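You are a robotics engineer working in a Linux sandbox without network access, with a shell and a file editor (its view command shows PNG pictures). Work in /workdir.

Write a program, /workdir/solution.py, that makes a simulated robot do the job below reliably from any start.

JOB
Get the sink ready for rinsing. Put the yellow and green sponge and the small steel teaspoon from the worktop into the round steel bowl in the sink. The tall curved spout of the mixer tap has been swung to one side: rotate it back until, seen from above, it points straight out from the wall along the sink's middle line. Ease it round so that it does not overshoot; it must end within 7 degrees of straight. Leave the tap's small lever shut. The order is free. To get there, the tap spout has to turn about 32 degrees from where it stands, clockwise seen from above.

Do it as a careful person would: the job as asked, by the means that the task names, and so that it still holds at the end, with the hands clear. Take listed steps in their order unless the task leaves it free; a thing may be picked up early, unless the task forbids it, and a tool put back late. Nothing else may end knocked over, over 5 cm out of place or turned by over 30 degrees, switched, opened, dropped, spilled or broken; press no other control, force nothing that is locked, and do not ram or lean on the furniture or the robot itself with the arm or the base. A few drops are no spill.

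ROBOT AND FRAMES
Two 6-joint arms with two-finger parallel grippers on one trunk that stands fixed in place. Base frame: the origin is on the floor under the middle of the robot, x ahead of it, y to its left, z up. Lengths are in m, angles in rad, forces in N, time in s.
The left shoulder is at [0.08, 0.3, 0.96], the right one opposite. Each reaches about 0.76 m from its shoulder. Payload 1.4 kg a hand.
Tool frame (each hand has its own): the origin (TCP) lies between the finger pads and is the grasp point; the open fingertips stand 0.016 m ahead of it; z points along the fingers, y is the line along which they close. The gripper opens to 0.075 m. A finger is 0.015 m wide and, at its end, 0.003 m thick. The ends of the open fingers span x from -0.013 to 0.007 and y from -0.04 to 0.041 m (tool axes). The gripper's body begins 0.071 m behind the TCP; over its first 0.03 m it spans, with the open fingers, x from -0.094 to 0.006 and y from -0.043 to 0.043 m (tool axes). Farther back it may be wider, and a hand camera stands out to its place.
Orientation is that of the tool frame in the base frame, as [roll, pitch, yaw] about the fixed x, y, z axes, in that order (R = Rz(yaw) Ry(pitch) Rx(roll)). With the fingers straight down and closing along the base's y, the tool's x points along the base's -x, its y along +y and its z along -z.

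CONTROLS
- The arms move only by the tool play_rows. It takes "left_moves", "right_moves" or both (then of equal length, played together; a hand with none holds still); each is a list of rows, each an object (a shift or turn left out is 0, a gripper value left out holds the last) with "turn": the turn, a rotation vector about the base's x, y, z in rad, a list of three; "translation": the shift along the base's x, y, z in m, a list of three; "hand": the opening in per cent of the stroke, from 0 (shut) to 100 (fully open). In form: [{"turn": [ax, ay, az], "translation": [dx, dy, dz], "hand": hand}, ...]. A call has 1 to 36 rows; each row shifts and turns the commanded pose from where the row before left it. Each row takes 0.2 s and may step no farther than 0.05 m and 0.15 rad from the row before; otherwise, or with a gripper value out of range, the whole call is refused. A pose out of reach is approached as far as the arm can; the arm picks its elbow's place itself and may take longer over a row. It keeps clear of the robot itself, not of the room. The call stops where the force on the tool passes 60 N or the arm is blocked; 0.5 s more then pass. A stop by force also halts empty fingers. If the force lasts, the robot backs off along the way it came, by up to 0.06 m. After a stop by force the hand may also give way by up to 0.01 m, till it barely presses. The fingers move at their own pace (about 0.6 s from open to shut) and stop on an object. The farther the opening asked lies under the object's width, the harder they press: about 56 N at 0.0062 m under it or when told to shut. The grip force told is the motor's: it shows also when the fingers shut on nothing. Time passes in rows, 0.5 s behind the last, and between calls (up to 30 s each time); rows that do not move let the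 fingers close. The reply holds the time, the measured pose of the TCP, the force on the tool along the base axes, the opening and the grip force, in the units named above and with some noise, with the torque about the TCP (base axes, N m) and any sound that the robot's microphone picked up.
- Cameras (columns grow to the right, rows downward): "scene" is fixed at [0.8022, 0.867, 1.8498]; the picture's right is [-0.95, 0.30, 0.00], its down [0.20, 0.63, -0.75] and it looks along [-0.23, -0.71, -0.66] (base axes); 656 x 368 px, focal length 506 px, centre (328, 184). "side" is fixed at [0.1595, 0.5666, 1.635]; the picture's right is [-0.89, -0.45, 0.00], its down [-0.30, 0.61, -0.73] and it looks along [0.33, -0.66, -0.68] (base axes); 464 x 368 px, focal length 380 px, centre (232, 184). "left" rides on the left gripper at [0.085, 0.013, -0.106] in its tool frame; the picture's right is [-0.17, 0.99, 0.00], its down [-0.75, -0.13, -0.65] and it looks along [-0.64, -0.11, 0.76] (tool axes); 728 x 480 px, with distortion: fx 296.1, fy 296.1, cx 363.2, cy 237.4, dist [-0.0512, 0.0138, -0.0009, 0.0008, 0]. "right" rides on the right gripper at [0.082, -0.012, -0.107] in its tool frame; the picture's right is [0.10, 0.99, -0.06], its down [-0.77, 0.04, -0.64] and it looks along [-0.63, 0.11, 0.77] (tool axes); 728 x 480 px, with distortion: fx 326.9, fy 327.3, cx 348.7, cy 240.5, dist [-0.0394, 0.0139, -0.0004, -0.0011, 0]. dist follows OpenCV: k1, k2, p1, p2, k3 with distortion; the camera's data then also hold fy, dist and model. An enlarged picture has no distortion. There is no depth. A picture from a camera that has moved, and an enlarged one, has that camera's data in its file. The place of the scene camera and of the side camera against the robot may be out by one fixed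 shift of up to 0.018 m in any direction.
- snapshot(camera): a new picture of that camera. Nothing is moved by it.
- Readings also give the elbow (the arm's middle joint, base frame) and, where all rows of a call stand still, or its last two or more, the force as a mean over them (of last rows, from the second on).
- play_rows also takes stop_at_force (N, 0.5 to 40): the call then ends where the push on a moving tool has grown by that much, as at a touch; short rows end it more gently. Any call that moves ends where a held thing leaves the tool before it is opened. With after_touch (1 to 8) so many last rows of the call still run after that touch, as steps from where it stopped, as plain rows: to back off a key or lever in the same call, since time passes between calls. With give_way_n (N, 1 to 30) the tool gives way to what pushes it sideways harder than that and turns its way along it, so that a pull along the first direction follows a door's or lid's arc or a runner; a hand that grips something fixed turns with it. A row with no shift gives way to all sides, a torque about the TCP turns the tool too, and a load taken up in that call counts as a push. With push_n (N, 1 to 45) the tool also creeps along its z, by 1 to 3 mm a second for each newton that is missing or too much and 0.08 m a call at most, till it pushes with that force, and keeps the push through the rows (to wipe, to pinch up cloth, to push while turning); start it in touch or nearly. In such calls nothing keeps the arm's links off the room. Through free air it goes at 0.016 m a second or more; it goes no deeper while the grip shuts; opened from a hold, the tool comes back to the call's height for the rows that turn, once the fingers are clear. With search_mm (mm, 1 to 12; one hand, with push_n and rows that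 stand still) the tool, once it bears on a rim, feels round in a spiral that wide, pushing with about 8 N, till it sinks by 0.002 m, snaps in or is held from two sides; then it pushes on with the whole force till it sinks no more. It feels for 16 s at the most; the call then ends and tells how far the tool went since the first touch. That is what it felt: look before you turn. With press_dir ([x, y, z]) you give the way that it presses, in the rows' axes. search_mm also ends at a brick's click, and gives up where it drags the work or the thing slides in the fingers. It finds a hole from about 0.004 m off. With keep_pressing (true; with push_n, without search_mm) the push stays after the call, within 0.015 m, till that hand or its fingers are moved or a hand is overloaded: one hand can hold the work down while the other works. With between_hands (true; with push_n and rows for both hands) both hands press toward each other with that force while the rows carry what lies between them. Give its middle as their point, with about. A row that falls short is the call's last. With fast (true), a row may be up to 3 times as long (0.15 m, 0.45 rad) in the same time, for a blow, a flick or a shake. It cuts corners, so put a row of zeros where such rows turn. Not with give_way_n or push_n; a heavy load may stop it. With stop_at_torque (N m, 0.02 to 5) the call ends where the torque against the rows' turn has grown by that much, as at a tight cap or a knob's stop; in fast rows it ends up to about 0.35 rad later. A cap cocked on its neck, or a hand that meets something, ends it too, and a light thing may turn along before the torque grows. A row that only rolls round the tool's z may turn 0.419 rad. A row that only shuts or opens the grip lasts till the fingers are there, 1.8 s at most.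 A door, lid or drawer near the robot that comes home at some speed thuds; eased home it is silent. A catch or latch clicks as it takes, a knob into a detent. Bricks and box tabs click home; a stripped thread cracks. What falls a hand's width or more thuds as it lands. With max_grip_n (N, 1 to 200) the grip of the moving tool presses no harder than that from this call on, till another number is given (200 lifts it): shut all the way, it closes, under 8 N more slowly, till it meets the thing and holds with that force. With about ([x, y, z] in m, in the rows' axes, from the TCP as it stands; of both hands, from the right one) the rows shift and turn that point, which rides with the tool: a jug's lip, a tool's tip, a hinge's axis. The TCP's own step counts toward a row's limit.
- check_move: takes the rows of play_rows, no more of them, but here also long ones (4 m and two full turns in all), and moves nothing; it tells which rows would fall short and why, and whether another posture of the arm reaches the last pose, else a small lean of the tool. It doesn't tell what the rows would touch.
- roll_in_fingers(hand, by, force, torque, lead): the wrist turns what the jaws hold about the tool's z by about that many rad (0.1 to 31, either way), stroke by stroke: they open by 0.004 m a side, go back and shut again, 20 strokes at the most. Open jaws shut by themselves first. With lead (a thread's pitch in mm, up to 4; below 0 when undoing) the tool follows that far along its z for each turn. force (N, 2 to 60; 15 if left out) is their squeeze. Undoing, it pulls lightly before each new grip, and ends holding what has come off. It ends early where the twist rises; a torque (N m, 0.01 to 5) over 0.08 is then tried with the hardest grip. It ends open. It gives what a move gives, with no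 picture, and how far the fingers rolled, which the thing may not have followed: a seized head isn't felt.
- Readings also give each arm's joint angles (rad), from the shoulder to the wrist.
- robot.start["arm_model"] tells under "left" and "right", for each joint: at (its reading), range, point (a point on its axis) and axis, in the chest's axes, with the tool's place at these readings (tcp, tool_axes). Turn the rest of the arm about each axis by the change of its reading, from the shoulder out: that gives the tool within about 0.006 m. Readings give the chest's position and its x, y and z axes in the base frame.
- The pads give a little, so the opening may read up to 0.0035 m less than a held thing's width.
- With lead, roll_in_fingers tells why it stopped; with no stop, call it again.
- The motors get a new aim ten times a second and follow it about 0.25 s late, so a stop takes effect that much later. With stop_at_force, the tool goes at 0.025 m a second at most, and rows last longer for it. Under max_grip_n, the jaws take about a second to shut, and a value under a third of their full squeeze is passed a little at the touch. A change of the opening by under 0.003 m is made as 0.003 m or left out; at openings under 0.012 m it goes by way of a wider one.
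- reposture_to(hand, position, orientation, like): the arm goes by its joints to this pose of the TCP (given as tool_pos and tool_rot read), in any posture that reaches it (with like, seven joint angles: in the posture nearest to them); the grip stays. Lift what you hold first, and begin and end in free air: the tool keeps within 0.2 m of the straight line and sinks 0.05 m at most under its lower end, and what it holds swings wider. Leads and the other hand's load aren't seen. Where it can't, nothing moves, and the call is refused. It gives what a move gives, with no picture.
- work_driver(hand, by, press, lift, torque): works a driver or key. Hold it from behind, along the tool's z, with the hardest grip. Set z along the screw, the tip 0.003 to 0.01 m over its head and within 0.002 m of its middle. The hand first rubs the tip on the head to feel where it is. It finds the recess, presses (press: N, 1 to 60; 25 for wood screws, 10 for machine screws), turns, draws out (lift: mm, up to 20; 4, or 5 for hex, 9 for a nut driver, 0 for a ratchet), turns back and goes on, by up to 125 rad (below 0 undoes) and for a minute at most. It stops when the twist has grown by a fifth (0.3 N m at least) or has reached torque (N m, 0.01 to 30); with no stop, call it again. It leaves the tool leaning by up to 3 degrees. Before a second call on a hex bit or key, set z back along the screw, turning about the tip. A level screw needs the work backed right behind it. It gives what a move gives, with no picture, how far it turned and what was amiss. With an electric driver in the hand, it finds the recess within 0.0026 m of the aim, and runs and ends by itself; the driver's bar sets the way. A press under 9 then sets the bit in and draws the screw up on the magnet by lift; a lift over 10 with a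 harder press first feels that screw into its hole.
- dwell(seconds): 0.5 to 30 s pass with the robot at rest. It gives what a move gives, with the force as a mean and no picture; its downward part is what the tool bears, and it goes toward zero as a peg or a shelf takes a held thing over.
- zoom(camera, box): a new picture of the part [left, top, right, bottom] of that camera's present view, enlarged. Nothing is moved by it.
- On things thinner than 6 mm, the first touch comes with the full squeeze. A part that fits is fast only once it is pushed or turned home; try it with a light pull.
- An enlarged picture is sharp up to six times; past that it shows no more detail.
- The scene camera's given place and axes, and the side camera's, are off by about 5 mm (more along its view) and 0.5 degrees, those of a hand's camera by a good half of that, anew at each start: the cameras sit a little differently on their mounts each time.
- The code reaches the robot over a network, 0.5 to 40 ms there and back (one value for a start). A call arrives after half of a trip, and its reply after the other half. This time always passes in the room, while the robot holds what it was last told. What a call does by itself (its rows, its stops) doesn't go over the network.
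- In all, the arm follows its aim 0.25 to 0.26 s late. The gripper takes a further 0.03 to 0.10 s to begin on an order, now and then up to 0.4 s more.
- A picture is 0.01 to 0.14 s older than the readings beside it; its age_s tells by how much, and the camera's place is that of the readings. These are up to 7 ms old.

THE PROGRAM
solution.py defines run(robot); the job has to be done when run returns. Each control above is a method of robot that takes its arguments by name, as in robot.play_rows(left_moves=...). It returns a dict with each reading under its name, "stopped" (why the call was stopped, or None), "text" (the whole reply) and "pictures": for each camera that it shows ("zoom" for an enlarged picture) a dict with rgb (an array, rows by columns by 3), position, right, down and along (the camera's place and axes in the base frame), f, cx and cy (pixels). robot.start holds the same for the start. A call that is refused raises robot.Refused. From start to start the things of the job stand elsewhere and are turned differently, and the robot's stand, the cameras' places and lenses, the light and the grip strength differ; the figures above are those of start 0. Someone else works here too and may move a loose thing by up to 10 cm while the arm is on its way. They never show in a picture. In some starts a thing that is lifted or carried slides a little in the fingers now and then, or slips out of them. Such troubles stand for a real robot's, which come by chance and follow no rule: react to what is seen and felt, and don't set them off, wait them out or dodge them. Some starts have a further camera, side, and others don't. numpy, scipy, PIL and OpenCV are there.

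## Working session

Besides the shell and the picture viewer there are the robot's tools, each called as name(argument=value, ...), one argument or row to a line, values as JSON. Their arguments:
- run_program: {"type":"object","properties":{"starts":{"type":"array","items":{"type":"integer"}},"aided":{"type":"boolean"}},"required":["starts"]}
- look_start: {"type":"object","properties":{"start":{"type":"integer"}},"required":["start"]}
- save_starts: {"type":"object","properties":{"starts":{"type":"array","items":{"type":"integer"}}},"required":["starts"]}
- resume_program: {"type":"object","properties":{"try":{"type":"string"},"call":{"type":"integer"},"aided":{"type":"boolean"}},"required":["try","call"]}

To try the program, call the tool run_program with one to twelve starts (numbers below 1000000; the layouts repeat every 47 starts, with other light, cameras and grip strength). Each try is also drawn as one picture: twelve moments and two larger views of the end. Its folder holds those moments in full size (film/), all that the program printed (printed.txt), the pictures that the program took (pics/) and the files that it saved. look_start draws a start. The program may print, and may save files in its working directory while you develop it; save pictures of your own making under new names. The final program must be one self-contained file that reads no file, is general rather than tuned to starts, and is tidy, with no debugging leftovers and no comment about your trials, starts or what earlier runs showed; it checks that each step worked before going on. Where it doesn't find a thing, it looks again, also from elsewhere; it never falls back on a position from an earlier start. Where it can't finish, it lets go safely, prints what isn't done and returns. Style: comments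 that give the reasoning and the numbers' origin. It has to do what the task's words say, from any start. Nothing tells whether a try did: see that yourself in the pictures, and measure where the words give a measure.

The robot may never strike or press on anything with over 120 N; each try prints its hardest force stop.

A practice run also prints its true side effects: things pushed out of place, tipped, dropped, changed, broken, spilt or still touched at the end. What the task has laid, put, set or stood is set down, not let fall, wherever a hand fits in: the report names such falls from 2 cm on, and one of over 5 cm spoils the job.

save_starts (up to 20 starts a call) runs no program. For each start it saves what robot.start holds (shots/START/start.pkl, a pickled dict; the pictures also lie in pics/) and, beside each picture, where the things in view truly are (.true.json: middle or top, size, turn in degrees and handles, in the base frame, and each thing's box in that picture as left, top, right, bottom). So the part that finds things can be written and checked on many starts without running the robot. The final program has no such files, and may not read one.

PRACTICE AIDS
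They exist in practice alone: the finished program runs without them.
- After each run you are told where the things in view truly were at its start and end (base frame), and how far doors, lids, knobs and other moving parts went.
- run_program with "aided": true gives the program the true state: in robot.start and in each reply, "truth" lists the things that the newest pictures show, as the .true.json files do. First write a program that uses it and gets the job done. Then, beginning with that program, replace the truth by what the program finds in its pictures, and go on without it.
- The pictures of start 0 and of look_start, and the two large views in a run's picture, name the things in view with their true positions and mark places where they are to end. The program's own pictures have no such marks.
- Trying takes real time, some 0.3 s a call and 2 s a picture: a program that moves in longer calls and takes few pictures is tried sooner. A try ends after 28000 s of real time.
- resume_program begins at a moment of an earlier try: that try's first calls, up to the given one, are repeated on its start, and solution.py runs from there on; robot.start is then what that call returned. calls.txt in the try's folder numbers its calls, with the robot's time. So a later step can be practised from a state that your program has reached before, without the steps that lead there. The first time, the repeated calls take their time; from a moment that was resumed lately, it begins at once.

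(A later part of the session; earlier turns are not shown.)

```bash
cd /workdir && cat src/a_geometry.py src/d_calibration.py src/e_room.py
```

```text
"""Get the sink ready: sponge and teaspoon into the steel bowl, tap spout straight.

The sink is found in the scene camera and fixes a frame for everything else. The
worktop's speckle, seen by the scene camera and by the hand cameras, tells where
the hands truly are. Grips, releases and paths are then searched with a model of
the arms and the room, since much of the work lies at the end of their reach.

Lengths are in m, angles in rad, forces in N.
"""
import copy

import cv2
import numpy as np
from scipy import ndimage
from scipy.optimize import least_squares
from scipy.spatial.transform import Rotation


class Trouble(Exception):
    """A step did not work; the text says which."""


# --------------------------------------------------------------------- geometry

UP = np.array([0.0, 0.0, 1.0])


def turned(vector):
    """Rotation matrices of rotation vectors."""
    vector = np.asarray(vector, float)
    return Rotation.from_rotvec(vector.reshape(-1, 3)).as_matrix().reshape(vector.shape + (3,))


def turn_of(matrix):
    return Rotation.from_matrix(matrix).as_rotvec()


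def about(axis, angle):
    """Rotation matrices about the axis "x", "y" or "z"."""
    return turned(np.asarray(angle, float)[..., None] * np.eye(3)["xyz".index(axis)])


def xyz(*parts):
    return np.stack(np.broadcast_arrays(*parts), -1).astype(float)


def dot(a, b):
    return np.einsum("...i,...i->...", a, b)


def length(vector):
    return np.sqrt(dot(vector, vector))


def unit(vector):
    return vector / np.maximum(length(vector), 1e-12)[..., None]


def flipped(matrix):
    return np.swapaxes(matrix, -1, -2)


def placed(position, axes, points):
    """Points given in a frame (or a stack of frames), in the base frame."""
    return position[..., None, :] + points @ flipped(axes)


def combinations(*values):
    return np.stack(np.meshgrid(*values, indexing="ij"), -1).reshape(-1, len(values))


def chain(corners, step):
    """Points at most a step apart along a polyline."""
    corners = np.asarray(corners, float)
    legs = [np.linspace(a, b, int(length(b - a) / step) + 1, endpoint=False)
            for a, b in zip(corners[:-1], corners[1:])]
    return np.vstack(legs + [corners[-1:]])


def ring(count):
    """Level unit vectors all the way round."""
    angles = np.arange(count) * 2 * np.pi / count
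    return xyz(np.cos(angles), np.sin(angles), 0)


def corner_distance(a, b):
    """Signed distance from a square corner, given the distances outside its two sides."""
    return np.hypot(np.maximum(a, 0), np.maximum(b, 0)) + np.minimum(np.maximum(a, b), 0)


def best_on_grids(score, start, steps, rounds):
    """Maximise score by grids of five values a parameter that halve each round."""
    best, steps = np.asarray(start, float), np.asarray(steps, float)
    offsets = combinations(*[np.arange(-2, 3)] * len(best))
    for halvings in range(rounds):
        tried = best + offsets * steps / 2 ** halvings
        scores = score(tried)
        best = tried[scores.argmax()]
    return best, scores.max()


# --------------------------------------------------------------------- the arms

# Link sizes and joint ranges as robot.start["arm_model"] gives them. The joints here
# are yaw, shoulder, elbow, wrist pitch, wrist swing and roll, signed alike for both
# arms. The forearm is cranked, so the arm is straight at an elbow angle of CRANK.
ROOT = {"left": np.array([0.06, 0.3, 0.96]), "right": np.array([0.06, -0.3, 0.96])}
SHOULDER, UPPER_ARM, FOREARM, CRANK, WRIST = 0.02, 0.264, 0.2522, 0.2402, 0.074
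TCP_FROM_SWING = np.array([0.044, 0.0, 0.1663])
LOWEST = np.array([-1.5, -1.536, CRANK, -1.536, -1.536, -2.059])
HIGHEST = np.array([1.5, 2.059, 3.054, 1.536, 1.536, 2.059])
STROKE, FINGERTIP = 0.075, 0.016


class Posture:
    """Forward kinematics of one set of joint angles or a stack of them."""

    def __init__(self, hand, joints):
        yaw, shoulder, elbow, pitch, swing, roll = np.moveaxis(joints[..., None], -2, 0)
        outward = np.concatenate([np.cos(yaw), np.sin(yaw), 0 * yaw], -1)

        def leaning(angle):
            return np.sin(angle) * outward + np.cos(angle) * UP

        self.shoulder = ROOT[hand] + SHOULDER * outward
        self.elbow = self.shoulder + UPPER_ARM * leaning(shoulder)
        self.wrist = self.elbow + FOREARM * leaning(shoulder + elbow - CRANK)
        self.forearm = leaning(shoulder + elbow)
        link = leaning(shoulder + elbow + pitch)
        self.swing = self.wrist + WRIST * link
        self.swing_axis = leaning(shoulder + elbow + pitch + np.pi / 2)
        z = np.cos(swing) * link + np.sin(swing) * np.cross(UP, outward)
        x = np.cos(roll) * self.swing_axis + np.sin(roll) * np.cross(z, self.swing_axis)
        self.axes = np.stack([x, np.cross(z, x), z], -1)
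        self.tcp = self.swing + self.axes @ TCP_FROM_SWING


def joints_for(hand, tcp, axes):
    """Inverse kinematics, elbow up. Beyond reach the elbow comes out under its range."""
    x, z = axes[..., 0], axes[..., 2]
    swing = tcp - axes @ TCP_FROM_SWING - ROOT[hand]
    yaw = np.arctan2(swing[..., 1], swing[..., 0])
    cos, sin = np.cos(yaw), np.sin(yaw)
    link = np.arctan2(cos * z[..., 0] + sin * z[..., 1], z[..., 2]) % (2 * np.pi)
    out = length(swing[..., :2]) - SHOULDER - WRIST * np.sin(link)
    up = swing[..., 2] - WRIST * np.cos(link)
    stretch = (out ** 2 + up ** 2 - UPPER_ARM ** 2 - FOREARM ** 2) / (2 * UPPER_ARM * FOREARM)
    bend = np.arccos(np.clip(stretch, -1, 1))
    shoulder = np.arctan2(out, up) - np.arctan2(FOREARM * np.sin(bend),
                                                UPPER_ARM + FOREARM * np.cos(bend))
    swing_axis = xyz(np.cos(link) * cos, np.cos(link) * sin, -np.sin(link))
    roll = np.arctan2((np.cross(z, swing_axis) * x).sum(-1), (swing_axis * x).sum(-1))
    return xyz(yaw, shoulder, CRANK + bend - np.sqrt(2 * np.maximum(stretch - 1, 0)),
               link - shoulder - bend - CRANK,
               np.arcsin(np.clip(cos * z[..., 1] - sin * z[..., 0], -1, 1)), roll)


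def slack(joints):
    """How far the joint nearest to an end of its range is from it."""
    return np.minimum(joints - LOWEST, HIGHEST - joints).min(-1)


def pointing(heading, tilt, lean=0.0):
    """Tool axes: fingers down, tilted toward a heading, then leant about that heading."""
    return about("z", heading) @ about("x", lean) @ about("y", np.pi - np.asarray(tilt))


# ---------------------------------------------------------------------- cameras

class View:
    """A picture with its camera. The columns of axes are right, down and along."""

    def __init__(self, picture):
        self.rgb = np.asarray(picture["rgb"], np.uint8)
        self.position = np.array(picture["position"], float)
        left, _, right = np.linalg.svd(xyz(picture["right"], picture["down"], picture["along"]))
        self.axes = left @ right
        self.focal = np.array([picture["f"], picture.get("fy", picture["f"])], float)
        # The given centre counts from the picture's corner, OpenCV from a pixel's middle.
        self.centre = np.array([picture["cx"], picture["cy"]], float) - 0.5
        if picture.get("dist") is not None:
            self.rgb = cv2.undistort(self.rgb, self.matrix(), np.array(picture["dist"], float))

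    def matrix(self):
        return np.vstack([np.column_stack([np.diag(self.focal), self.centre]), UP])

    def posed(self, position, axes):
        view = copy.copy(self)
        view.position, view.axes = position, axes
        return view

    def pixels(self, points):
        seen = (points - self.position) @ self.axes
        slopes = seen[..., :2] / np.maximum(seen[..., 2:], 1e-4)
        return np.clip(slopes, -3, 3) * self.focal + self.centre

    def shows(self, points):
        pixels = self.pixels(points)
        return ((pixels >= 1) & (pixels <= np.array(self.rgb.shape[1::-1]) - 2)).all(-1)

    def sample(self, points, image=None):
        """The picture (or an image of its size) at a 2-D array of points; 0 outside."""
        return lookup(self.rgb if image is None else image, self.pixels(points))

    def from_above(self, corner, shape, cell, height=0.0):
        """The picture laid on a level plane, rows along x and columns along y; 0 outside."""
        plane = np.column_stack([[0, cell, 0], [cell, 0, 0], xyz(*corner, height) - self.position])
        warp = self.matrix() @ self.axes.T @ plane
        top = cv2.warpPerspective(self.rgb, warp, tuple(int(size) for size in shape[::-1]),
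                                  flags=cv2.INTER_LINEAR | cv2.WARP_INVERSE_MAP)
        rows, columns = np.ogrid[:shape[0], :shape[1]]
        top[warp[2, 0] * columns + warp[2, 1] * rows + warp[2, 2] <= 0] = 0
        return top

    def cast(self, points, height):
        """Where the sight lines through the points meet a level plane."""
        rays = points - self.position
        return self.position + rays * (height - self.position[2]) / np.minimum(rays[..., 2:], -1e-4)

    def pixels_per_metre(self, point):
        return self.focal[0] / length(point - self.position)


def traced(view, points, tangents):
    """Where pieces of a line appear in a view, and which way they run there."""
    pixels = view.pixels(points)
    return pixels, unit(view.pixels(points + 0.001 * tangents) - pixels)


def stitched(whole, tiles):
    """One sharp view from enlarged pictures, each matched to the whole one's exposure."""
    def corners(tile):
        return (np.array([[0, 0], tile.rgb.shape[1::-1]]) - tile.centre) / tile.focal

    view = copy.copy(tiles[0])
    slopes = np.vstack([corners(tile) for tile in tiles])
    view.centre = -slopes.min(0) * view.focal
    width, height = (np.ptp(slopes, axis=0) * view.focal).astype(int)
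    view.rgb = np.zeros((height, width, 3), np.uint8)
    for tile in tiles:
        x, y = np.linspace(*corners(tile), 60)[1:-1].T
        probes = tile.position + xyz(x[None], y[:, None], 1) @ tile.axes.T
        ratios = (blurred(whole.sample(probes), 1) + 1) / (blurred(tile.sample(probes), 1) + 1)
        gain = np.median(ratios[whole.shows(probes)], 0)
        size = view.focal / tile.focal
        cv2.warpAffine(np.clip(tile.rgb * gain + 0.5, 1, 255).astype(np.uint8),
                       np.column_stack([np.diag(size), view.centre - size * tile.centre]),
                       (width, height), view.rgb, cv2.INTER_CUBIC, cv2.BORDER_TRANSPARENT)
    return view


def lookup(image, pixels):
    return cv2.remap(image, pixels.astype(np.float32), None, cv2.INTER_LINEAR)


def blurred(image, sigma):
    return cv2.GaussianBlur(np.asarray(image, np.float32), (0, 0), sigma)


def brightness(rgb):
    """Logarithmic, so contrast is the same in any light; the 12 keeps dark grain down."""
    return np.log(rgb.mean(-1, dtype=np.float32) + 12)


def gradient(image):
    return np.dstack([cv2.Sobel(image, cv2.CV_32F, 1, 0), cv2.Sobel(image, cv2.CV_32F, 0, 1)]) / 8
# ------------------------------------------------------- where the hands truly are

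def match_speckle(reference, view, search, least):
    """Points of the worktop and the pixels where a view shows them, found by sliding 3 cm
    patches of it over the reference by up to search cells."""
    half = 24
    rgb = view.from_above(CORNER, TOP_SHAPE, CELL)
    level = brightness(rgb)
    speckle = blurred(level, 1) - blurred(level, 8)
    padded = np.pad(np.clip(reference.speckle, -0.3, 0.3), search)
    cells = combinations(*(np.arange(half, size - half, half) for size in TOP_SHAPE))
    spots = top_points(*cells.T)
    # Specks 2 to 3 mm across need 0.3 pixels a millimetre, foreshortening included.
    detail = view.pixels_per_metre(spots) * unit(view.position - spots)[:, 2]
    points, pixels = [], []
    for index in np.flatnonzero((detail > 300) & view.shows(spots)):
        row, column = cells[index]
        patch = np.s_[row - half:row + half, column - half:column + half]
        if np.median(np.abs(speckle[patch])) < 0.012 or rgb[patch].max(-1).min() == 0:
            continue
        window = padded[row - half:row + half + 2 * search, column - half:column + half + 2 * search]
        likeness = cv2.matchTemplate(window, speckle[patch], cv2.TM_CCOEFF_NORMED)
        _, best, _, (x, y) = cv2.minMaxLoc(likeness)
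        if best > least and 0 < min(x, y) and max(x, y) < 2 * search:
            before, peak, after = xyz(likeness[y - 1:y + 2, x], likeness[y, x - 1:x + 2])
            between = (before - after) / np.minimum(2 * (before - 2 * peak + after), -1e-6)
            points.append(top_points(*cells[index] + [y, x] + between - search))
            pixels.append(view.pixels(spots[index]))
    return np.array(points), np.array(pixels)


def pose_on_speckle(reference, view, doubt):
    """The view posed by the speckle, and the covariance of its shift and turn; or None."""
    given = view

    def posed(change):
        return given.posed(given.position + change[:3], turned(change[3:]) @ given.axes)

    change = np.zeros(6)
    # A wrong pose warps the patches, so the first round has to accept a poorer likeness.
    for search, least, tolerance in ((int(doubt / CELL), 0.42, 0.002), (14, 0.5, 0.0015),
                                     (5, 0.55, 0.001)):
        points, pixels = match_speckle(reference, view, search, least)
        if len(points) < 15:
            return None
        _, agree = cv2.findHomography(pixels, points[:, :2].copy(), cv2.RANSAC, tolerance,
                                      maxIters=20000)
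        if agree is None or agree.sum() < 15:
            return None
        points, pixels = points[agree[:, 0] > 0], pixels[agree[:, 0] > 0]
        # The weak pull toward the given pose (3 cm, 0.1 rad) steadies a narrow set of points.
        fit = least_squares(lambda guess: np.r_[(posed(guess).pixels(points) - pixels).ravel(),
                                                guess[:3] / 0.03, guess[3:] / 0.1], change)
        change, view = fit.x, posed(fit.x)
    return view, np.linalg.inv(fit.jac.T @ fit.jac) * 0.5 ** 2


class Calibration:
    """Where the sink stands, and by how much each arm's readings are off.

    The fingertips lie several degrees from where they are read, and nearly all of that
    is a fixed offset in each joint. Each hand picture that is posed on the speckle is
    one measurement of those offsets, of the camera's mount and of the sink's place.
    """
    # Expected errors: six joints, then the hand camera's shift and turn on its mount.
    ARM_SPREAD = np.r_[np.radians([0.7, 0.7, 0.7, 3, 1.5, 2.5]), [0.002] * 3, [0.005] * 3]
    # What fixed offsets leave unexplained in one picture: play, sag, and the top view's warp.
    PLAY = np.diag([0.001] * 3 + [0.004] * 3) ** 2

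    def __init__(self, given, fitted):
        self.given, self.fitted = given, fitted
        self.sink = self.first_sink = sink_under(given, fitted)
        self.errors = {hand: np.zeros(12) for hand in ROOT}
        self.sightings = []

    def knows(self, hand):
        return sum(sighting[0] == hand for sighting in self.sightings)

    @staticmethod
    def camera(sink, errors, hand, read, mount):
        posture = Posture(hand, read + errors[:6])
        return (sink.from_base(posture.tcp + posture.axes @ (mount[0] + errors[6:9])),
                sink.axes.T @ posture.axes @ turned(errors[9:]) @ mount[1])

    def add(self, hand, read, mount, view, covariance):
        weights = np.linalg.inv(np.linalg.cholesky(covariance + self.PLAY))
        sightings = self.sightings + [(hand, read, mount, view.position, view.axes, weights)]

        def unpacked(guess):
            return Sink(*guess[:5]), dict(zip(ROOT, guess[5:].reshape(2, 12) * self.ARM_SPREAD))

        def misses(guess):
            sink, errors = unpacked(guess)
            # The scene camera is good to 8 mm and 0.4 degrees; the robot stands within 1 cm.
            rows = [guess[5:], (sink.to_base(self.fitted.position) - self.given.position) / 0.008,
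                    [(guess[3] - self.first_sink.numbers[3]) / 0.007,
                     (guess[2] - WORKTOP_HEIGHT * sink.scale) / 0.008]]
            for arm, joints, bracket, position, axes, weight in sightings:
                place, frame = self.camera(sink, errors[arm], arm, joints, bracket)
                rows.append(weight @ np.r_[place - position, turn_of(frame @ axes.T)])
            return np.concatenate(rows)

        start = np.r_[self.sink.numbers, np.ravel(list(self.errors.values()) / self.ARM_SPREAD)]
        fit = least_squares(misses, start, x_scale="jac")
        self.last = fit.fun[-6:]
        # A picture six times its expected error off was matched wrongly, or taken in motion.
        if length(fit.fun[-6:]) < 6:
            self.sightings = sightings
            self.sink, self.errors = unpacked(fit.x)
# ----------------------------------------------------- the robot and the room as solids

# Balls (x, y, z, radius) in the tool frame, from the gripper's stated sizes and its
# pictures. A finger is a wedge that widens toward -x; its y counts from its pad.
FINGER_BALLS = np.array([
    [-0.002, 0.001, 0.0135, 0.0025], [0.004, 0.001, 0.0135, 0.0025],
    [0.002, 0.004, 0.0, 0.004], [-0.014, 0.004, 0.0, 0.004],
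    [-0.001, 0.007, -0.02, 0.007], [-0.03, 0.007, -0.02, 0.007],
    [-0.004, 0.01, -0.04, 0.01], [-0.046, 0.01, -0.04, 0.01],
    [-0.006, 0.012, -0.059, 0.012], [-0.043, 0.012, -0.059, 0.012], [-0.08, 0.012, -0.064, 0.012]])
BODY_BALLS = np.vstack([
    combinations([-0.083, -0.056, -0.03, -0.003], [-0.034, 0.034], [-0.075], [0.013]),  # plate
    combinations([-0.083, -0.003], [-0.011, 0.011], [-0.075], [0.013]),
    [[-0.082, 0, -0.095, 0.017]],
    combinations([-0.044], [0], [-0.1, -0.125, -0.15, -0.175], [0.031]),                # motor
    combinations([0.0, 0.02, 0.04, 0.06], [0], [-0.12], [0.012]),                       # stalk
    [[0.09, 0, -0.119, 0.026]]])                                                        # camera
# The first balls of an arm are those of its pads, the last those of its upper arm.
PADS, UPPER_BALLS = 8, 8
# The arms stand on a beam, given as its front, half width and top in the base frame.
BEAM = (0.115, 0.4, 0.895)


def arm_balls(posture, opening):
    """Centres in the base frame and radii of the balls that stand for an arm."""
    finger = FINGER_BALLS + [0, opening / 2, 0, 0]
    gripper = np.vstack([np.stack([finger, finger * [1, -1, 1, 1]], 1).reshape(-1, 4), BODY_BALLS])
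    links = [(posture.swing - back * posture.swing_axis, 0.037) for back in (0.03, 0.06)]
    links += [(posture.wrist - back * posture.forearm, 0.04) for back in (0, 0.05, 0.1, 0.15)]
    links += [(posture.wrist - back * posture.forearm, 0.045) for back in (0.2, 0.245)]
    links += [(posture.elbow + share * (posture.shoulder - posture.elbow), 0.048)
              for share in (0, 0.25, 0.5, 0.75, 1)] + [(posture.shoulder - 0.04 * UP, 0.048)]
    centres = np.concatenate([placed(posture.tcp, posture.axes, gripper[:, :3]),
                              np.stack([centre for centre, _ in links], -2)], -2)
    return centres, np.r_[gripper[:, 3], [radius for _, radius in links]]


def thing_balls(thing):
    """Balls (x, y, z, radius) that stand for a thing, in its own frame."""
    if thing.name == "teaspoon":
        # Its bowl may roll to any side in the grip.
        return np.array([[-0.065, 0, 0.003, 0.003], [-0.03, 0, 0.006, 0.004],
                         [0.005, 0, 0.012, 0.003], [0.046, 0, 0.01, 0.01], [0.064, 0, 0.011, 0.005]])
    x, y, z = thing.size / 2 - 0.005
    return combinations([-x, 0, x], [-y, y], [0.005, 0.005 + 2 * z], [0.005])


def segment_distance(points, start, end):
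    offsets, span = points - start, np.subtract(end, start)
    share = np.clip(dot(offsets, span) / dot(span, span), 0, 1)
    return length(offsets - share[..., None] * span)


class Room:
    """What the arms have to keep off, in the sink's frame."""
    STEP = 0.008
    # Whatever is over 9 cm high counts as high as the spray bottle, the highest thing there.
    LOW, TALL = 0.09, 0.28

    def __init__(self):
        self.cells = xyz(np.arange(FRONT_EDGE - 0.1, WALL, self.STEP)[:, None],
                         np.arange(SIDE_WALL, -0.15, self.STEP)[None], 0)
        self.field = self.bowl = self.spout = None
        # The things that lie on the worktop, and the top of the sponge once it is in the bowl.
        self.lying, self.bed = {}, None

    def carve(self, tops):
        """Map the worktop anew: nothing stands where a sight line runs to bare speckle, or to
        the sponge, which is kept track of by itself."""
        heights = self.TALL * ((self.cells[..., 0] > FRONT_EDGE + 0.012)
                               & (self.cells[..., 1] < -SINK_RIM[2] - 0.012))
        sponge = self.lying.get("sponge")
        for top in tops:
            # The bare cells spill some 3 mm over the edges of things.
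            bare = cv2.erode(opened(top.bare, 45).view(np.uint8), np.ones((9, 9)))
            for z in np.arange(0, self.LOW, self.STEP):
                points = self.cells + z * UP
                free = lookup(bare, top.pixels(points)) > 0
                for level in np.linspace(0, sponge.size[2], 4) if sponge else ():
                    spots = (top.view.cast(points, level) - sponge.position) @ sponge.axes
                    free |= (np.abs(spots[..., :2]) < sponge.size[:2] / 2 + 0.012).all(-1)
                heights[free] = np.minimum(heights[free], z)
        # Slivers under 2 cm wide or high are glare, cord or spoon, and in nobody's way.
        self.heights = heights = ndimage.grey_opening(heights, 3)
        levels = np.arange(0, self.TALL + 0.1, self.STEP)
        solid = (levels < heights[..., None]) & (heights[..., None] > 0.02)
        solid[-1, 0] = True
        # Triggers and nozzles overhang a bottle's foot by up to 3 cm.
        overhang = np.interp(levels, [0.11, 0.15], [0, 0.03])
        self.field = (ndimage.distance_transform_edt(~solid, self.STEP) - self.STEP / 2 - overhang
                      - ndimage.distance_transform_edt(solid, self.STEP))

    def from_worktop(self, points):
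        x, z = points[..., 0], points[..., 2]
        beside = np.maximum(-outside_of(BASIN, points), FRONT_EDGE - x)
        return np.minimum(corner_distance(beside, z - RIM_HEIGHT), z - BASIN_FLOOR)

    def from_bowl(self, points):
        section = xyz(length((points - self.bowl)[..., :2]), points[..., 2] - self.bowl[2])
        return np.min([segment_distance(section, *piece)
                       for piece in zip(BOWL_WALL[:-1], BOWL_WALL[1:])], 0)

    def from_spout(self, points, angle):
        """The spout alone; angle may be an array that matches the points."""
        x, y, z = np.moveaxis(points, -1, 0)
        out, side = -x * np.cos(angle) - y * np.sin(angle), y * np.cos(angle) - x * np.sin(angle)
        bow = np.hypot(out - SPOUT_REACH / 2, np.maximum(z - SPOUT_BEND, 0)) - SPOUT_REACH / 2
        under = np.maximum(SPOUT_MOUTH - z, 0) * (out > SPOUT_REACH / 2)
        return np.sqrt(bow ** 2 + side ** 2 + under ** 2) - SPOUT_RADIUS

    def from_others(self, points):
        """Walls, the tap's body and lever, and all that stands on the worktop."""
        x, y, z = np.moveaxis(points, -1, 0)
        cells = np.moveaxis((points - self.cells[0, 0]) / self.STEP, -1, 0)
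        # Nothing is needed left of the sink, so all of it counts as high as the dish rack.
        rack = corner_distance(np.maximum(0.3 - y, FRONT_EDGE + 0.06 - x), z - 0.13)
        return np.min([WALL - x, y - SIDE_WALL, rack,
                       segment_distance(points, (0, -0.03, 0), (0, -0.04, 0.12)) - 0.055,
                       ndimage.map_coordinates(self.field, cells, order=1, mode="nearest")], 0)

    def from_lying(self, points, wanted):
        """The sponge and the spoon on the worktop, but for the wanted one."""
        gaps = np.ones(points.shape[:-1])
        for thing in self.lying.values():
            if thing.name != wanted:
                outside = np.abs((points - thing.position) @ thing.axes) - thing.size * [0.5, 0.5, 1]
                gaps = np.minimum(gaps, corner_distance(
                    corner_distance(outside[..., 0], outside[..., 1]), outside[..., 2]))
        return gaps

    def space_around(self, thing):
        """How far a lying thing is from the worktop's edges and from all else on it."""
        spots = placed(thing.position, thing.axes, thing_balls(thing)[:, :3])
        return np.min([spots[..., 0] - FRONT_EDGE, outside_of(SINK_RIM, spots),
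                       self.from_others(spots), self.from_lying(spots, thing.name)], 0).min(-1)
```

```bash
cd /workdir && cat src/f_planner.py
```

```text
# --------------------------------------------------------------------- planning

PARKED = np.array([0, -0.8, 2.2, 1.1, 0, 0])
OTHER = {"left": "right", "right": "left"}
# Each wish below costs 1 when it is only just tolerable, and much more beyond that.
WORKABLE = 12.0
# This leaves 2 cm between each finger and the spout.
SPOUT_OPENING = 0.062


def wish(value, good, tolerable):
    shortfall = np.maximum((good - value) / (good - tolerable), 0)
    return np.minimum(shortfall, 1) ** 2 + 30 * np.maximum(shortfall - 1, 0)


class Plan(dict):
    """Arrays that describe many candidate plans, or the values of the chosen one."""
    __getattr__ = dict.__getitem__


class Planner:
    """Searches postures. Joint angles here are the true ones, not those that are read."""

    def __init__(self, room, calibration):
        self.room, self.calibration = room, calibration
        self.random = np.random.default_rng(0)

    @property
    def sink(self):
        return self.calibration.sink

    def search(self, candidates, ranges, rounds=14):
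        """The cheapest plan: scatter over the ranges, then ever closer round the best."""
        low, high = np.array(ranges, float).T
        tried = self.random.uniform(low, high, (1500, len(low)))
        for spread in np.geomspace(0.2, 0.008, rounds):
            best = tried[np.argsort(candidates(*tried.T).cost)[:25]]
            steps = self.random.normal(0, spread, (400, len(low))) * (high - low)
            steps *= self.random.random(steps.shape) < 0.5
            tried = np.vstack([best, np.clip(np.repeat(best, 16, 0) + steps, low, high)])
        plans = Plan(candidates(*tried.T), numbers=tried)
        return Plan({key: values[plans.cost.argmin()] for key, values in plans.items()})

    def strain(self, hand, joints):
        """The cost of coming near the joints' ends. A nearly straight elbow is hard to steer."""
        read = joints - self.calibration.errors[hand][:6]
        return (wish(np.minimum(read - LOWEST, HIGHEST - read), 0.12, 0.04)[..., [0, 1, 3, 4, 5]].sum(-1)
                + wish(np.minimum(read, joints)[..., 2] - CRANK, 0.55, 0.2) + wish(read[..., 2], 2.8, 3))

    def from_robot(self, hand, centres):
        """How near balls come to the beam and to the other arm, which is parked."""
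        beam = corner_distance(np.maximum(centres[..., 0] - BEAM[0], np.abs(centres[..., 1]) - BEAM[1]),
                               centres[..., 2] - BEAM[2])
        parked = corner_distance(centres[..., 0] - 0.27,
                                 np.abs(centres[..., 1] - ROOT[OTHER[hand]][1]) - 0.07)
        return np.minimum(beam, parked)

    def gaps(self, hand, joints, opening, wanted=None, spout=None):
        """For each ball of the arm, its gap to what it may work close to, and to all else."""
        posture = Posture(hand, joints)
        centres, radii = arm_balls(posture, opening)
        points = self.sink.from_base(centres)
        near = np.min([self.room.from_worktop(points), self.room.from_bowl(points),
                       self.room.from_spout(points, self.room.spout if spout is None else spout)], 0)
        far = np.minimum(self.room.from_others(points), self.room.from_lying(points, wanted))
        upper_arm = segment_distance(centres, ROOT[hand] - 0.04 * UP, posture.elbow[..., None, :])
        own = np.minimum(self.from_robot(hand, centres), upper_arm - 0.05) - radii
        own[..., -UPPER_BALLS - 1:] = 1
        return near * self.sink.scale - radii, np.minimum(far * self.sink.scale - radii, own)

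    def clearance(self, hand, joints, opening, load=None):
        """The least gap of the arm and of its load (balls in the tool frame) to anything."""
        least = np.minimum(*self.gaps(hand, joints, opening)).min(-1)
        if load is not None:
            least = np.minimum(least, self.load_gap(hand, joints, load))
        return least

    def load_gap(self, hand, joints, load):
        posture = Posture(hand, joints)
        points = self.sink.from_base(placed(posture.tcp, posture.axes, load[..., :3]))
        room = self.room
        return (np.min([room.from_worktop(points), room.from_bowl(points), room.from_others(points),
                        room.from_spout(points, room.spout), room.from_lying(points, None)], 0)
                - load[..., 3]).min(-1)

    def path(self, hand, start, goal, opening, load, margin):
        """Joint waypoints that keep the margin, or near the ends what those leave of it."""
        ends = np.array([start, goal])
        end_gaps, end_tcps = self.clearance(hand, ends, opening, load), Posture(hand, ends).tcp
        shares = np.linspace(0, 1, 10)[1:, None]

        def candidates(*detour):
            corners = np.linspace(start, goal, 4) + np.pad(xyz(*detour).reshape(-1, 2, 6),
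                                                           ((0, 0), (1, 1), (0, 0)))
            legs = np.diff(corners, axis=1)
            joints = (corners[:, :-1, None] + shares * legs[:, :, None]).reshape(len(legs), -1, 6)
            tcps = Posture(hand, joints).tcp
            needed = np.minimum(margin, (end_gaps - 0.003 + 0.2 * length(tcps[..., None, :] - end_tcps)).min(-1))
            lack = np.maximum(needed - self.clearance(hand, joints, opening, load), 0)
            # A load stays low, so that it would not fall far.
            height = 0 if load is None else 6 * tcps[..., 2].mean(-1)
            return Plan(corners=corners, lack=lack.max(-1), cost=(
                length(legs).sum(-1) + 100 * lack.max(-1) + 300 * lack.mean(-1) + height
                + 50 * np.maximum(0.12 - slack(corners[:, 1:3]), 0).sum(-1)))

        if candidates(*np.zeros((12, 1))).lack[0] == 0:
            return ends
        for width in (0.5, 1.2):
            plan = self.search(candidates, [(-width, width)] * 12, rounds=5)
            if plan.lack < margin / 2:
                return plan.corners
        raise Trouble(f"there is no free way for the {hand} arm")

    def way_in(self, hand, tcp, axes, back, opening, wanted, pad_gap):
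        """Joints along a straight way in to a pose, and what it costs to go there."""
        shares = np.array([1, 0.6, 0.3, 0])[:, None]
        joints = joints_for(hand, tcp[:, None] + shares * back[:, None], axes[:, None])
        near, far = self.gaps(hand, joints, opening, wanted)
        pads = near[..., :PADS].min(-1)
        # The calibration is good to about 3 mm at the fingers and 5 mm farther up the arm.
        cost = (self.strain(hand, joints).max(-1) + wish(far.min((1, 2)), 0.03, 0.006)
                + wish(near[..., PADS:].min((1, 2)), 0.014, 0.005)
                + wish(pads[:, 0], 0.03, 0.015) + wish(pads.min(-1), pad_gap + 0.004, pad_gap))
        return joints, cost

    def grips(self, hand, thing, along, pitch, lean, side, steep):
        """Grips across a thing: pitched about the closing line, leant about the thing's length."""
        facing = self.sink.axes @ thing.axes @ about("z", np.pi * (side > 0))
        axes = facing @ pointing(0.0, pitch, lean)
        if thing.name == "sponge":
            opening, floor = STROKE, 0.004
            height = np.full_like(along, thing.size[2] - 0.014)
            cost = wish(np.abs(lean), 0.03, 0.22) + wish(np.abs(along), 0.004, 0.03)
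        else:
            # The soft arm may press its fingertips 3 mm into the worktop: so they are
            # sure to be under the handle, which is only 2 mm thick.
            opening, floor = 0.026, -0.003
            height = np.zeros_like(along)
            # Leaning, the upper fingertip passes over the handle unless that arches high enough.
            arch, half_width = (np.interp(along, *SPOON_HANDLE.T[[0, i]]) for i in (1, 2))
            bite = arch - (opening / 2 + half_width + 0.003) * np.abs(np.sin(lean))
            cost = (wish(np.abs(lean), 0.05, 0.5) + wish(np.abs(along + 0.004), 0.006, 0.045)
                    + wish(bite, 0.005, 0.002))
        tcp = self.sink.to_base(thing.position + along[:, None] * thing.axes[..., 0] + xyz(0, 0, height))
        tips = FINGER_BALLS[:PADS // 2]
        down = (-axes[:, 2, ::2] @ tips[:, :3:2].T + tips[:, 3]
                + np.abs(axes[:, 2, 1:2]) * (tips[:, 1] + opening / 2)).max(-1)
        lacking = np.maximum(self.sink.to_base(thing.position)[..., 2] + floor + down - tcp[:, 2], 0)
        tcp = tcp + axes[..., 2] * (lacking / axes[:, 2, 2])[:, None]
        # The way in lies between the fingers, from along them to as steep as can be.
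        back = -0.075 * (facing @ pointing(0.0, pitch * (1 - steep), lean))[..., 2]
        joints, way = self.way_in(hand, tcp, axes, back, opening, thing.name, -0.012)
        balls = thing_balls(thing)
        centres = self.sink.to_base(placed(thing.position, thing.axes, balls[:, :3]))
        load = np.concatenate([(centres - tcp[:, None]) @ axes,
                               np.broadcast_to(balls[:, 3:], (len(tcp), len(balls), 1))], -1)
        return Plan(cost=cost + way, way=way, joints=joints, load=load, opening=np.full(len(tcp), opening))

    @staticmethod
    def grip_ranges(thing):
        along = (-0.03, 0.03) if thing.name == "sponge" else (-0.048, 0.012)
        return [along, (-1.0, 1.0), (-0.55, 0.55), (-1, 1), (0, 1)]

    RELEASE_RANGES = [(-0.05, 0.05), (-0.05, 0.05), (-0.3, 1.0), (-0.9, 0.9), (-2.05, 2.05), (0, 1)]

    def releases(self, hand, load, opening, x, y, tilt, lean, roll, steep):
        """Poses in which the load just rests in the bowl, or on the sponge if that is there."""
        bed = xyz(0, 0, BOWL_WALL[0, 1]) if self.room.bed is None else self.room.bed
        toward = self.sink.to_base(self.room.bowl) - ROOT[hand]
        axes = pointing(np.arctan2(toward[1], toward[0]), tilt, lean) @ about("z", roll)
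        offsets, radii = load[..., :3] @ flipped(axes), load[..., 3]
        middle = offsets.mean(-2)
        offsets = (offsets - middle[:, None]) @ self.sink.axes / self.sink.scale
        out = length((offsets + xyz(x, y, 0)[:, None])[..., :2]) + 0.4 * radii
        ground = np.maximum(np.interp(out, *BOWL_WALL.T), bed[2])
        height = (ground + radii - offsets[..., 2]).max(-1)
        tcp = self.sink.to_base(self.room.bowl + xyz(x, y, height)) - middle
        back = 0.13 * unit(steep[:, None] * UP - (1 - steep[:, None]) * axes[..., 2])
        joints, cost = self.way_in(hand, tcp, axes, back, opening, None, 0.0)
        # Let go, its middle settles to about 1.6 cm over the ground. Under 2 cm is set down.
        settling = height - bed[2] - 0.016
        cost += (2 * (np.maximum(settling, 0) / 0.018) ** 2
                 + wish(np.hypot(x - bed[0], y - bed[1]), 0.008, 0.045)
                 + wish(self.load_gap(hand, joints[:, :2], load[..., None, :, :]).min(-1), 0.015, 0.004))
        return Plan(cost=cost, joints=joints, settling=settling)

    def release(self, hand, load, opening):
        return self.search(lambda *numbers: self.releases(hand, load, opening, *numbers),
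                           self.RELEASE_RANGES)

    def grip_for_bowl(self, hand, thing):
        """The best grip with which this hand can also lay the thing into the bowl."""
        def candidates(*numbers):
            grips = self.grips(hand, thing, *numbers[:5])
            releases = self.releases(hand, grips.load, grips.opening[0], *numbers[5:])
            return Plan(grips, cost=grips.cost + releases.cost, dbg=xyz(grips.cost, releases.cost, releases.settling, *numbers))

        return self.search(candidates, self.grip_ranges(thing) + self.RELEASE_RANGES, rounds=24)

    def grip_for_relay(self, hand, thing):
        """The best way to lay the thing where and as the hand nearer the bowl takes it well."""
        next_hand = min(ROOT, key=lambda arm: length(self.sink.to_base(self.room.bowl) - ROOT[arm]))

        def candidates(*numbers):
            x, y, turn = numbers[10:13]
            laid = thing.moved(xyz(x, y, 0), about("z", turn) @ thing.axes)
            grips = self.grips(hand, thing, *numbers[:5])
            downs = self.grips(hand, laid, *numbers[:5])
            second = self.grips(next_hand, laid, *numbers[5:10])
            releases = self.releases(next_hand, second.load, second.opening[0], *numbers[13:])
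            cost = (grips.cost + downs.way + second.cost + releases.cost
                    + wish(self.room.space_around(laid), 0.03, 0.012) + length(laid.position - thing.position))
            return Plan(grips, cost=cost, down=downs.joints, dbg=xyz(grips.cost, releases.cost, releases.settling, *numbers))

        spot = [(FRONT_EDGE, -0.25), (-0.6, -SINK_RIM[2]), (-2.0, 2.0)]
        return self.search(candidates, 2 * self.grip_ranges(thing) + spot + self.RELEASE_RANGES, rounds=40)

    def drags(self, hand, thing, along, tilt, lean, roll, steep, veer, pull):
        """Ways to set the shut fingertips on a thing and draw it nearer. Nearly level fingers
        reach a hand's breadth farther than any grip from above."""
        if thing.name == "sponge":
            # The scourer holds the fingertips once they dent it.
            height, cost = thing.size[2] - 0.01, wish(np.abs(along), 0.004, 0.025)
        else:
            # The neck is too narrow to press on; the handle and the hollow are not.
            height = np.interp(along, [-0.056, 0.0, 0.04], [0.002, 0.011, 0.002]) - 0.003
            cost = np.interp(along, [-0.03, -0.01, 0.01, 0.03, 0.042], [0, 1, 10, 10, 0])
        spot = self.sink.to_base(thing.position + along[:, None] * thing.axes[:, 0] + xyz(0, 0, height))
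        heading = np.arctan2(*(spot - ROOT[hand]).T[1::-1])
        axes = pointing(heading, tilt, lean) @ about("z", roll)
        tips = combinations([-0.004, 0.006], [-0.003, 0.003], [FINGERTIP]) @ flipped(axes)
        tcp = spot - tips[np.arange(len(tips)), tips[..., 2].argmin(-1)]
        shift = -pull[:, None] * about("z", heading + veer)[..., 0]
        back = 0.06 * unit(steep[:, None] * UP - (1 - steep[:, None]) * axes[..., 2])
        (joints, way), (down, end) = (self.way_in(hand, place, axes, back, 0.0, thing.name, -0.008)
                                      for place in (tcp, tcp + shift))
        for share, space in ((0.3, 0.0), (0.6, 0.004), (1, 0.012)):
            drawn = thing.moved(thing.position + share * shift @ self.sink.axes, thing.axes)
            cost = cost + wish(self.room.space_around(drawn), space + 0.015, space)
        return Plan(cost=cost + way + end + wish(pull * np.cos(veer), 0.1, 0.05) + 0.3 * tilt,
                    joints=joints, drawn=down, opening=0 * pull)

    def drag(self, hand, thing):
        along = (-0.03, 0.03) if thing.name == "sponge" else (-0.048, 0.048)
        return self.search(lambda *numbers: self.drags(hand, thing, *numbers),
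                           [along, (0.2, 1.3), (-0.9, 0.9), (-2.0, 2.0), (0.4, 1), (-1.2, 1.2),
                            (0.04, 0.12)], rounds=24)

    def aimed(self, hand, plan, thing):
        """The same grip or drag, for the thing as it is seen now."""
        numbers = plan.numbers[:, None]
        again = (self.drags(hand, thing, *numbers) if "drawn" in plan
                 else self.grips(hand, thing, *numbers[:5]))
        return Plan(plan, joints=again.joints[0])

    def sweep(self, hand, start, end):
        """A way to hold the spout just above its mouth and lead it from one angle to another."""
        shares = np.linspace(0, 1, 6)
        angles = start + shares * (end - start)

        def candidates(first, last, tilt, height, depth):
            askew = first[:, None] + shares * (last - first)[:, None]
            axes = self.sink.axes @ pointing(angles + askew, tilt[:, None])
            tube = xyz(-SPOUT_REACH * np.cos(angles), -SPOUT_REACH * np.sin(angles), height[:, None])
            tcp = self.sink.to_base(tube) + depth[:, None, None] * axes[..., 2]
            # The hand comes and goes along its fingers.
            order = [0, *range(len(shares)), -1]
            back = 0.06 * np.r_[1, 0 * shares, 1][:, None] * axes[:, order][..., 2]
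            joints = joints_for(hand, tcp[:, order] - back, axes[:, order])
            near, far = self.gaps(hand, joints, SPOUT_OPENING, spout=angles[order, None])
            cost = (self.strain(hand, joints).max(-1) + wish(far.min((1, 2)), 0.04, 0.012)
                    + wish(near.min((1, 2)), 0.012, 0.004) + wish(np.abs(askew).max(-1), 0.2, 1.1)
                    + wish(np.abs(tilt - np.pi / 2), 0.15, 0.8) + wish(depth, 0.004, -0.012))
            return Plan(cost=cost, joints=joints)

        return self.search(candidates, [(-1.2, 1.2), (-1.2, 1.2), (0.9, 2.2),
                                        (SPOUT_MOUTH + 0.022, SPOUT_BEND - 0.012), (-0.01, 0.005)])

    def viewpoint(self, hand, mount, spots, worth, margin, earlier=()):
        """A posture from which the hand camera sees the spots best, unlike the earlier ones.

        worth rates the sight of a spot by its distance and the sine of the angle of sight.
        """
        def candidates(*angles):
            joints = xyz(*angles)
            posture = Posture(hand, joints)
            rays = self.sink.to_base(spots) - placed(posture.tcp, posture.axes, mount[0][None])
            in_tool = rays @ posture.axes
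            right, down, along = np.moveaxis(in_tool @ mount[1], -1, 0)
            past_fingers = in_tool @ unit(np.cross([0, 1, 0], 1.5 * FINGERTIP * UP - mount[0])) > 0
            seen = past_fingers & (np.abs(right) < 0.95 * along) & (np.abs(down) < 0.65 * along)
            cost = (self.strain(hand, joints) + 0.1 * length(joints - PARKED)
                    + wish(self.clearance(hand, joints, STROKE), margin + 0.02, margin)
                    - 6 * np.minimum((seen * worth(length(rays), -unit(rays)[..., 2])).sum(-1), 1))
            for before in earlier:
                cost += 3 * np.exp(-length((joints - before) * [2, 1, 1, 1, 1, 0.7]))
            return Plan(cost=cost, joints=joints)

        plan = self.search(candidates, [(-1.2, 1.2), (-0.8, 1), (0.9, 2.5), (0, 1.45), (-0.7, 0.7),
                                        (-1.4, 1.4)])
        if plan.cost > 6:
            raise Trouble(f"the {hand} hand has no free place to look from")
        return plan.joints
```

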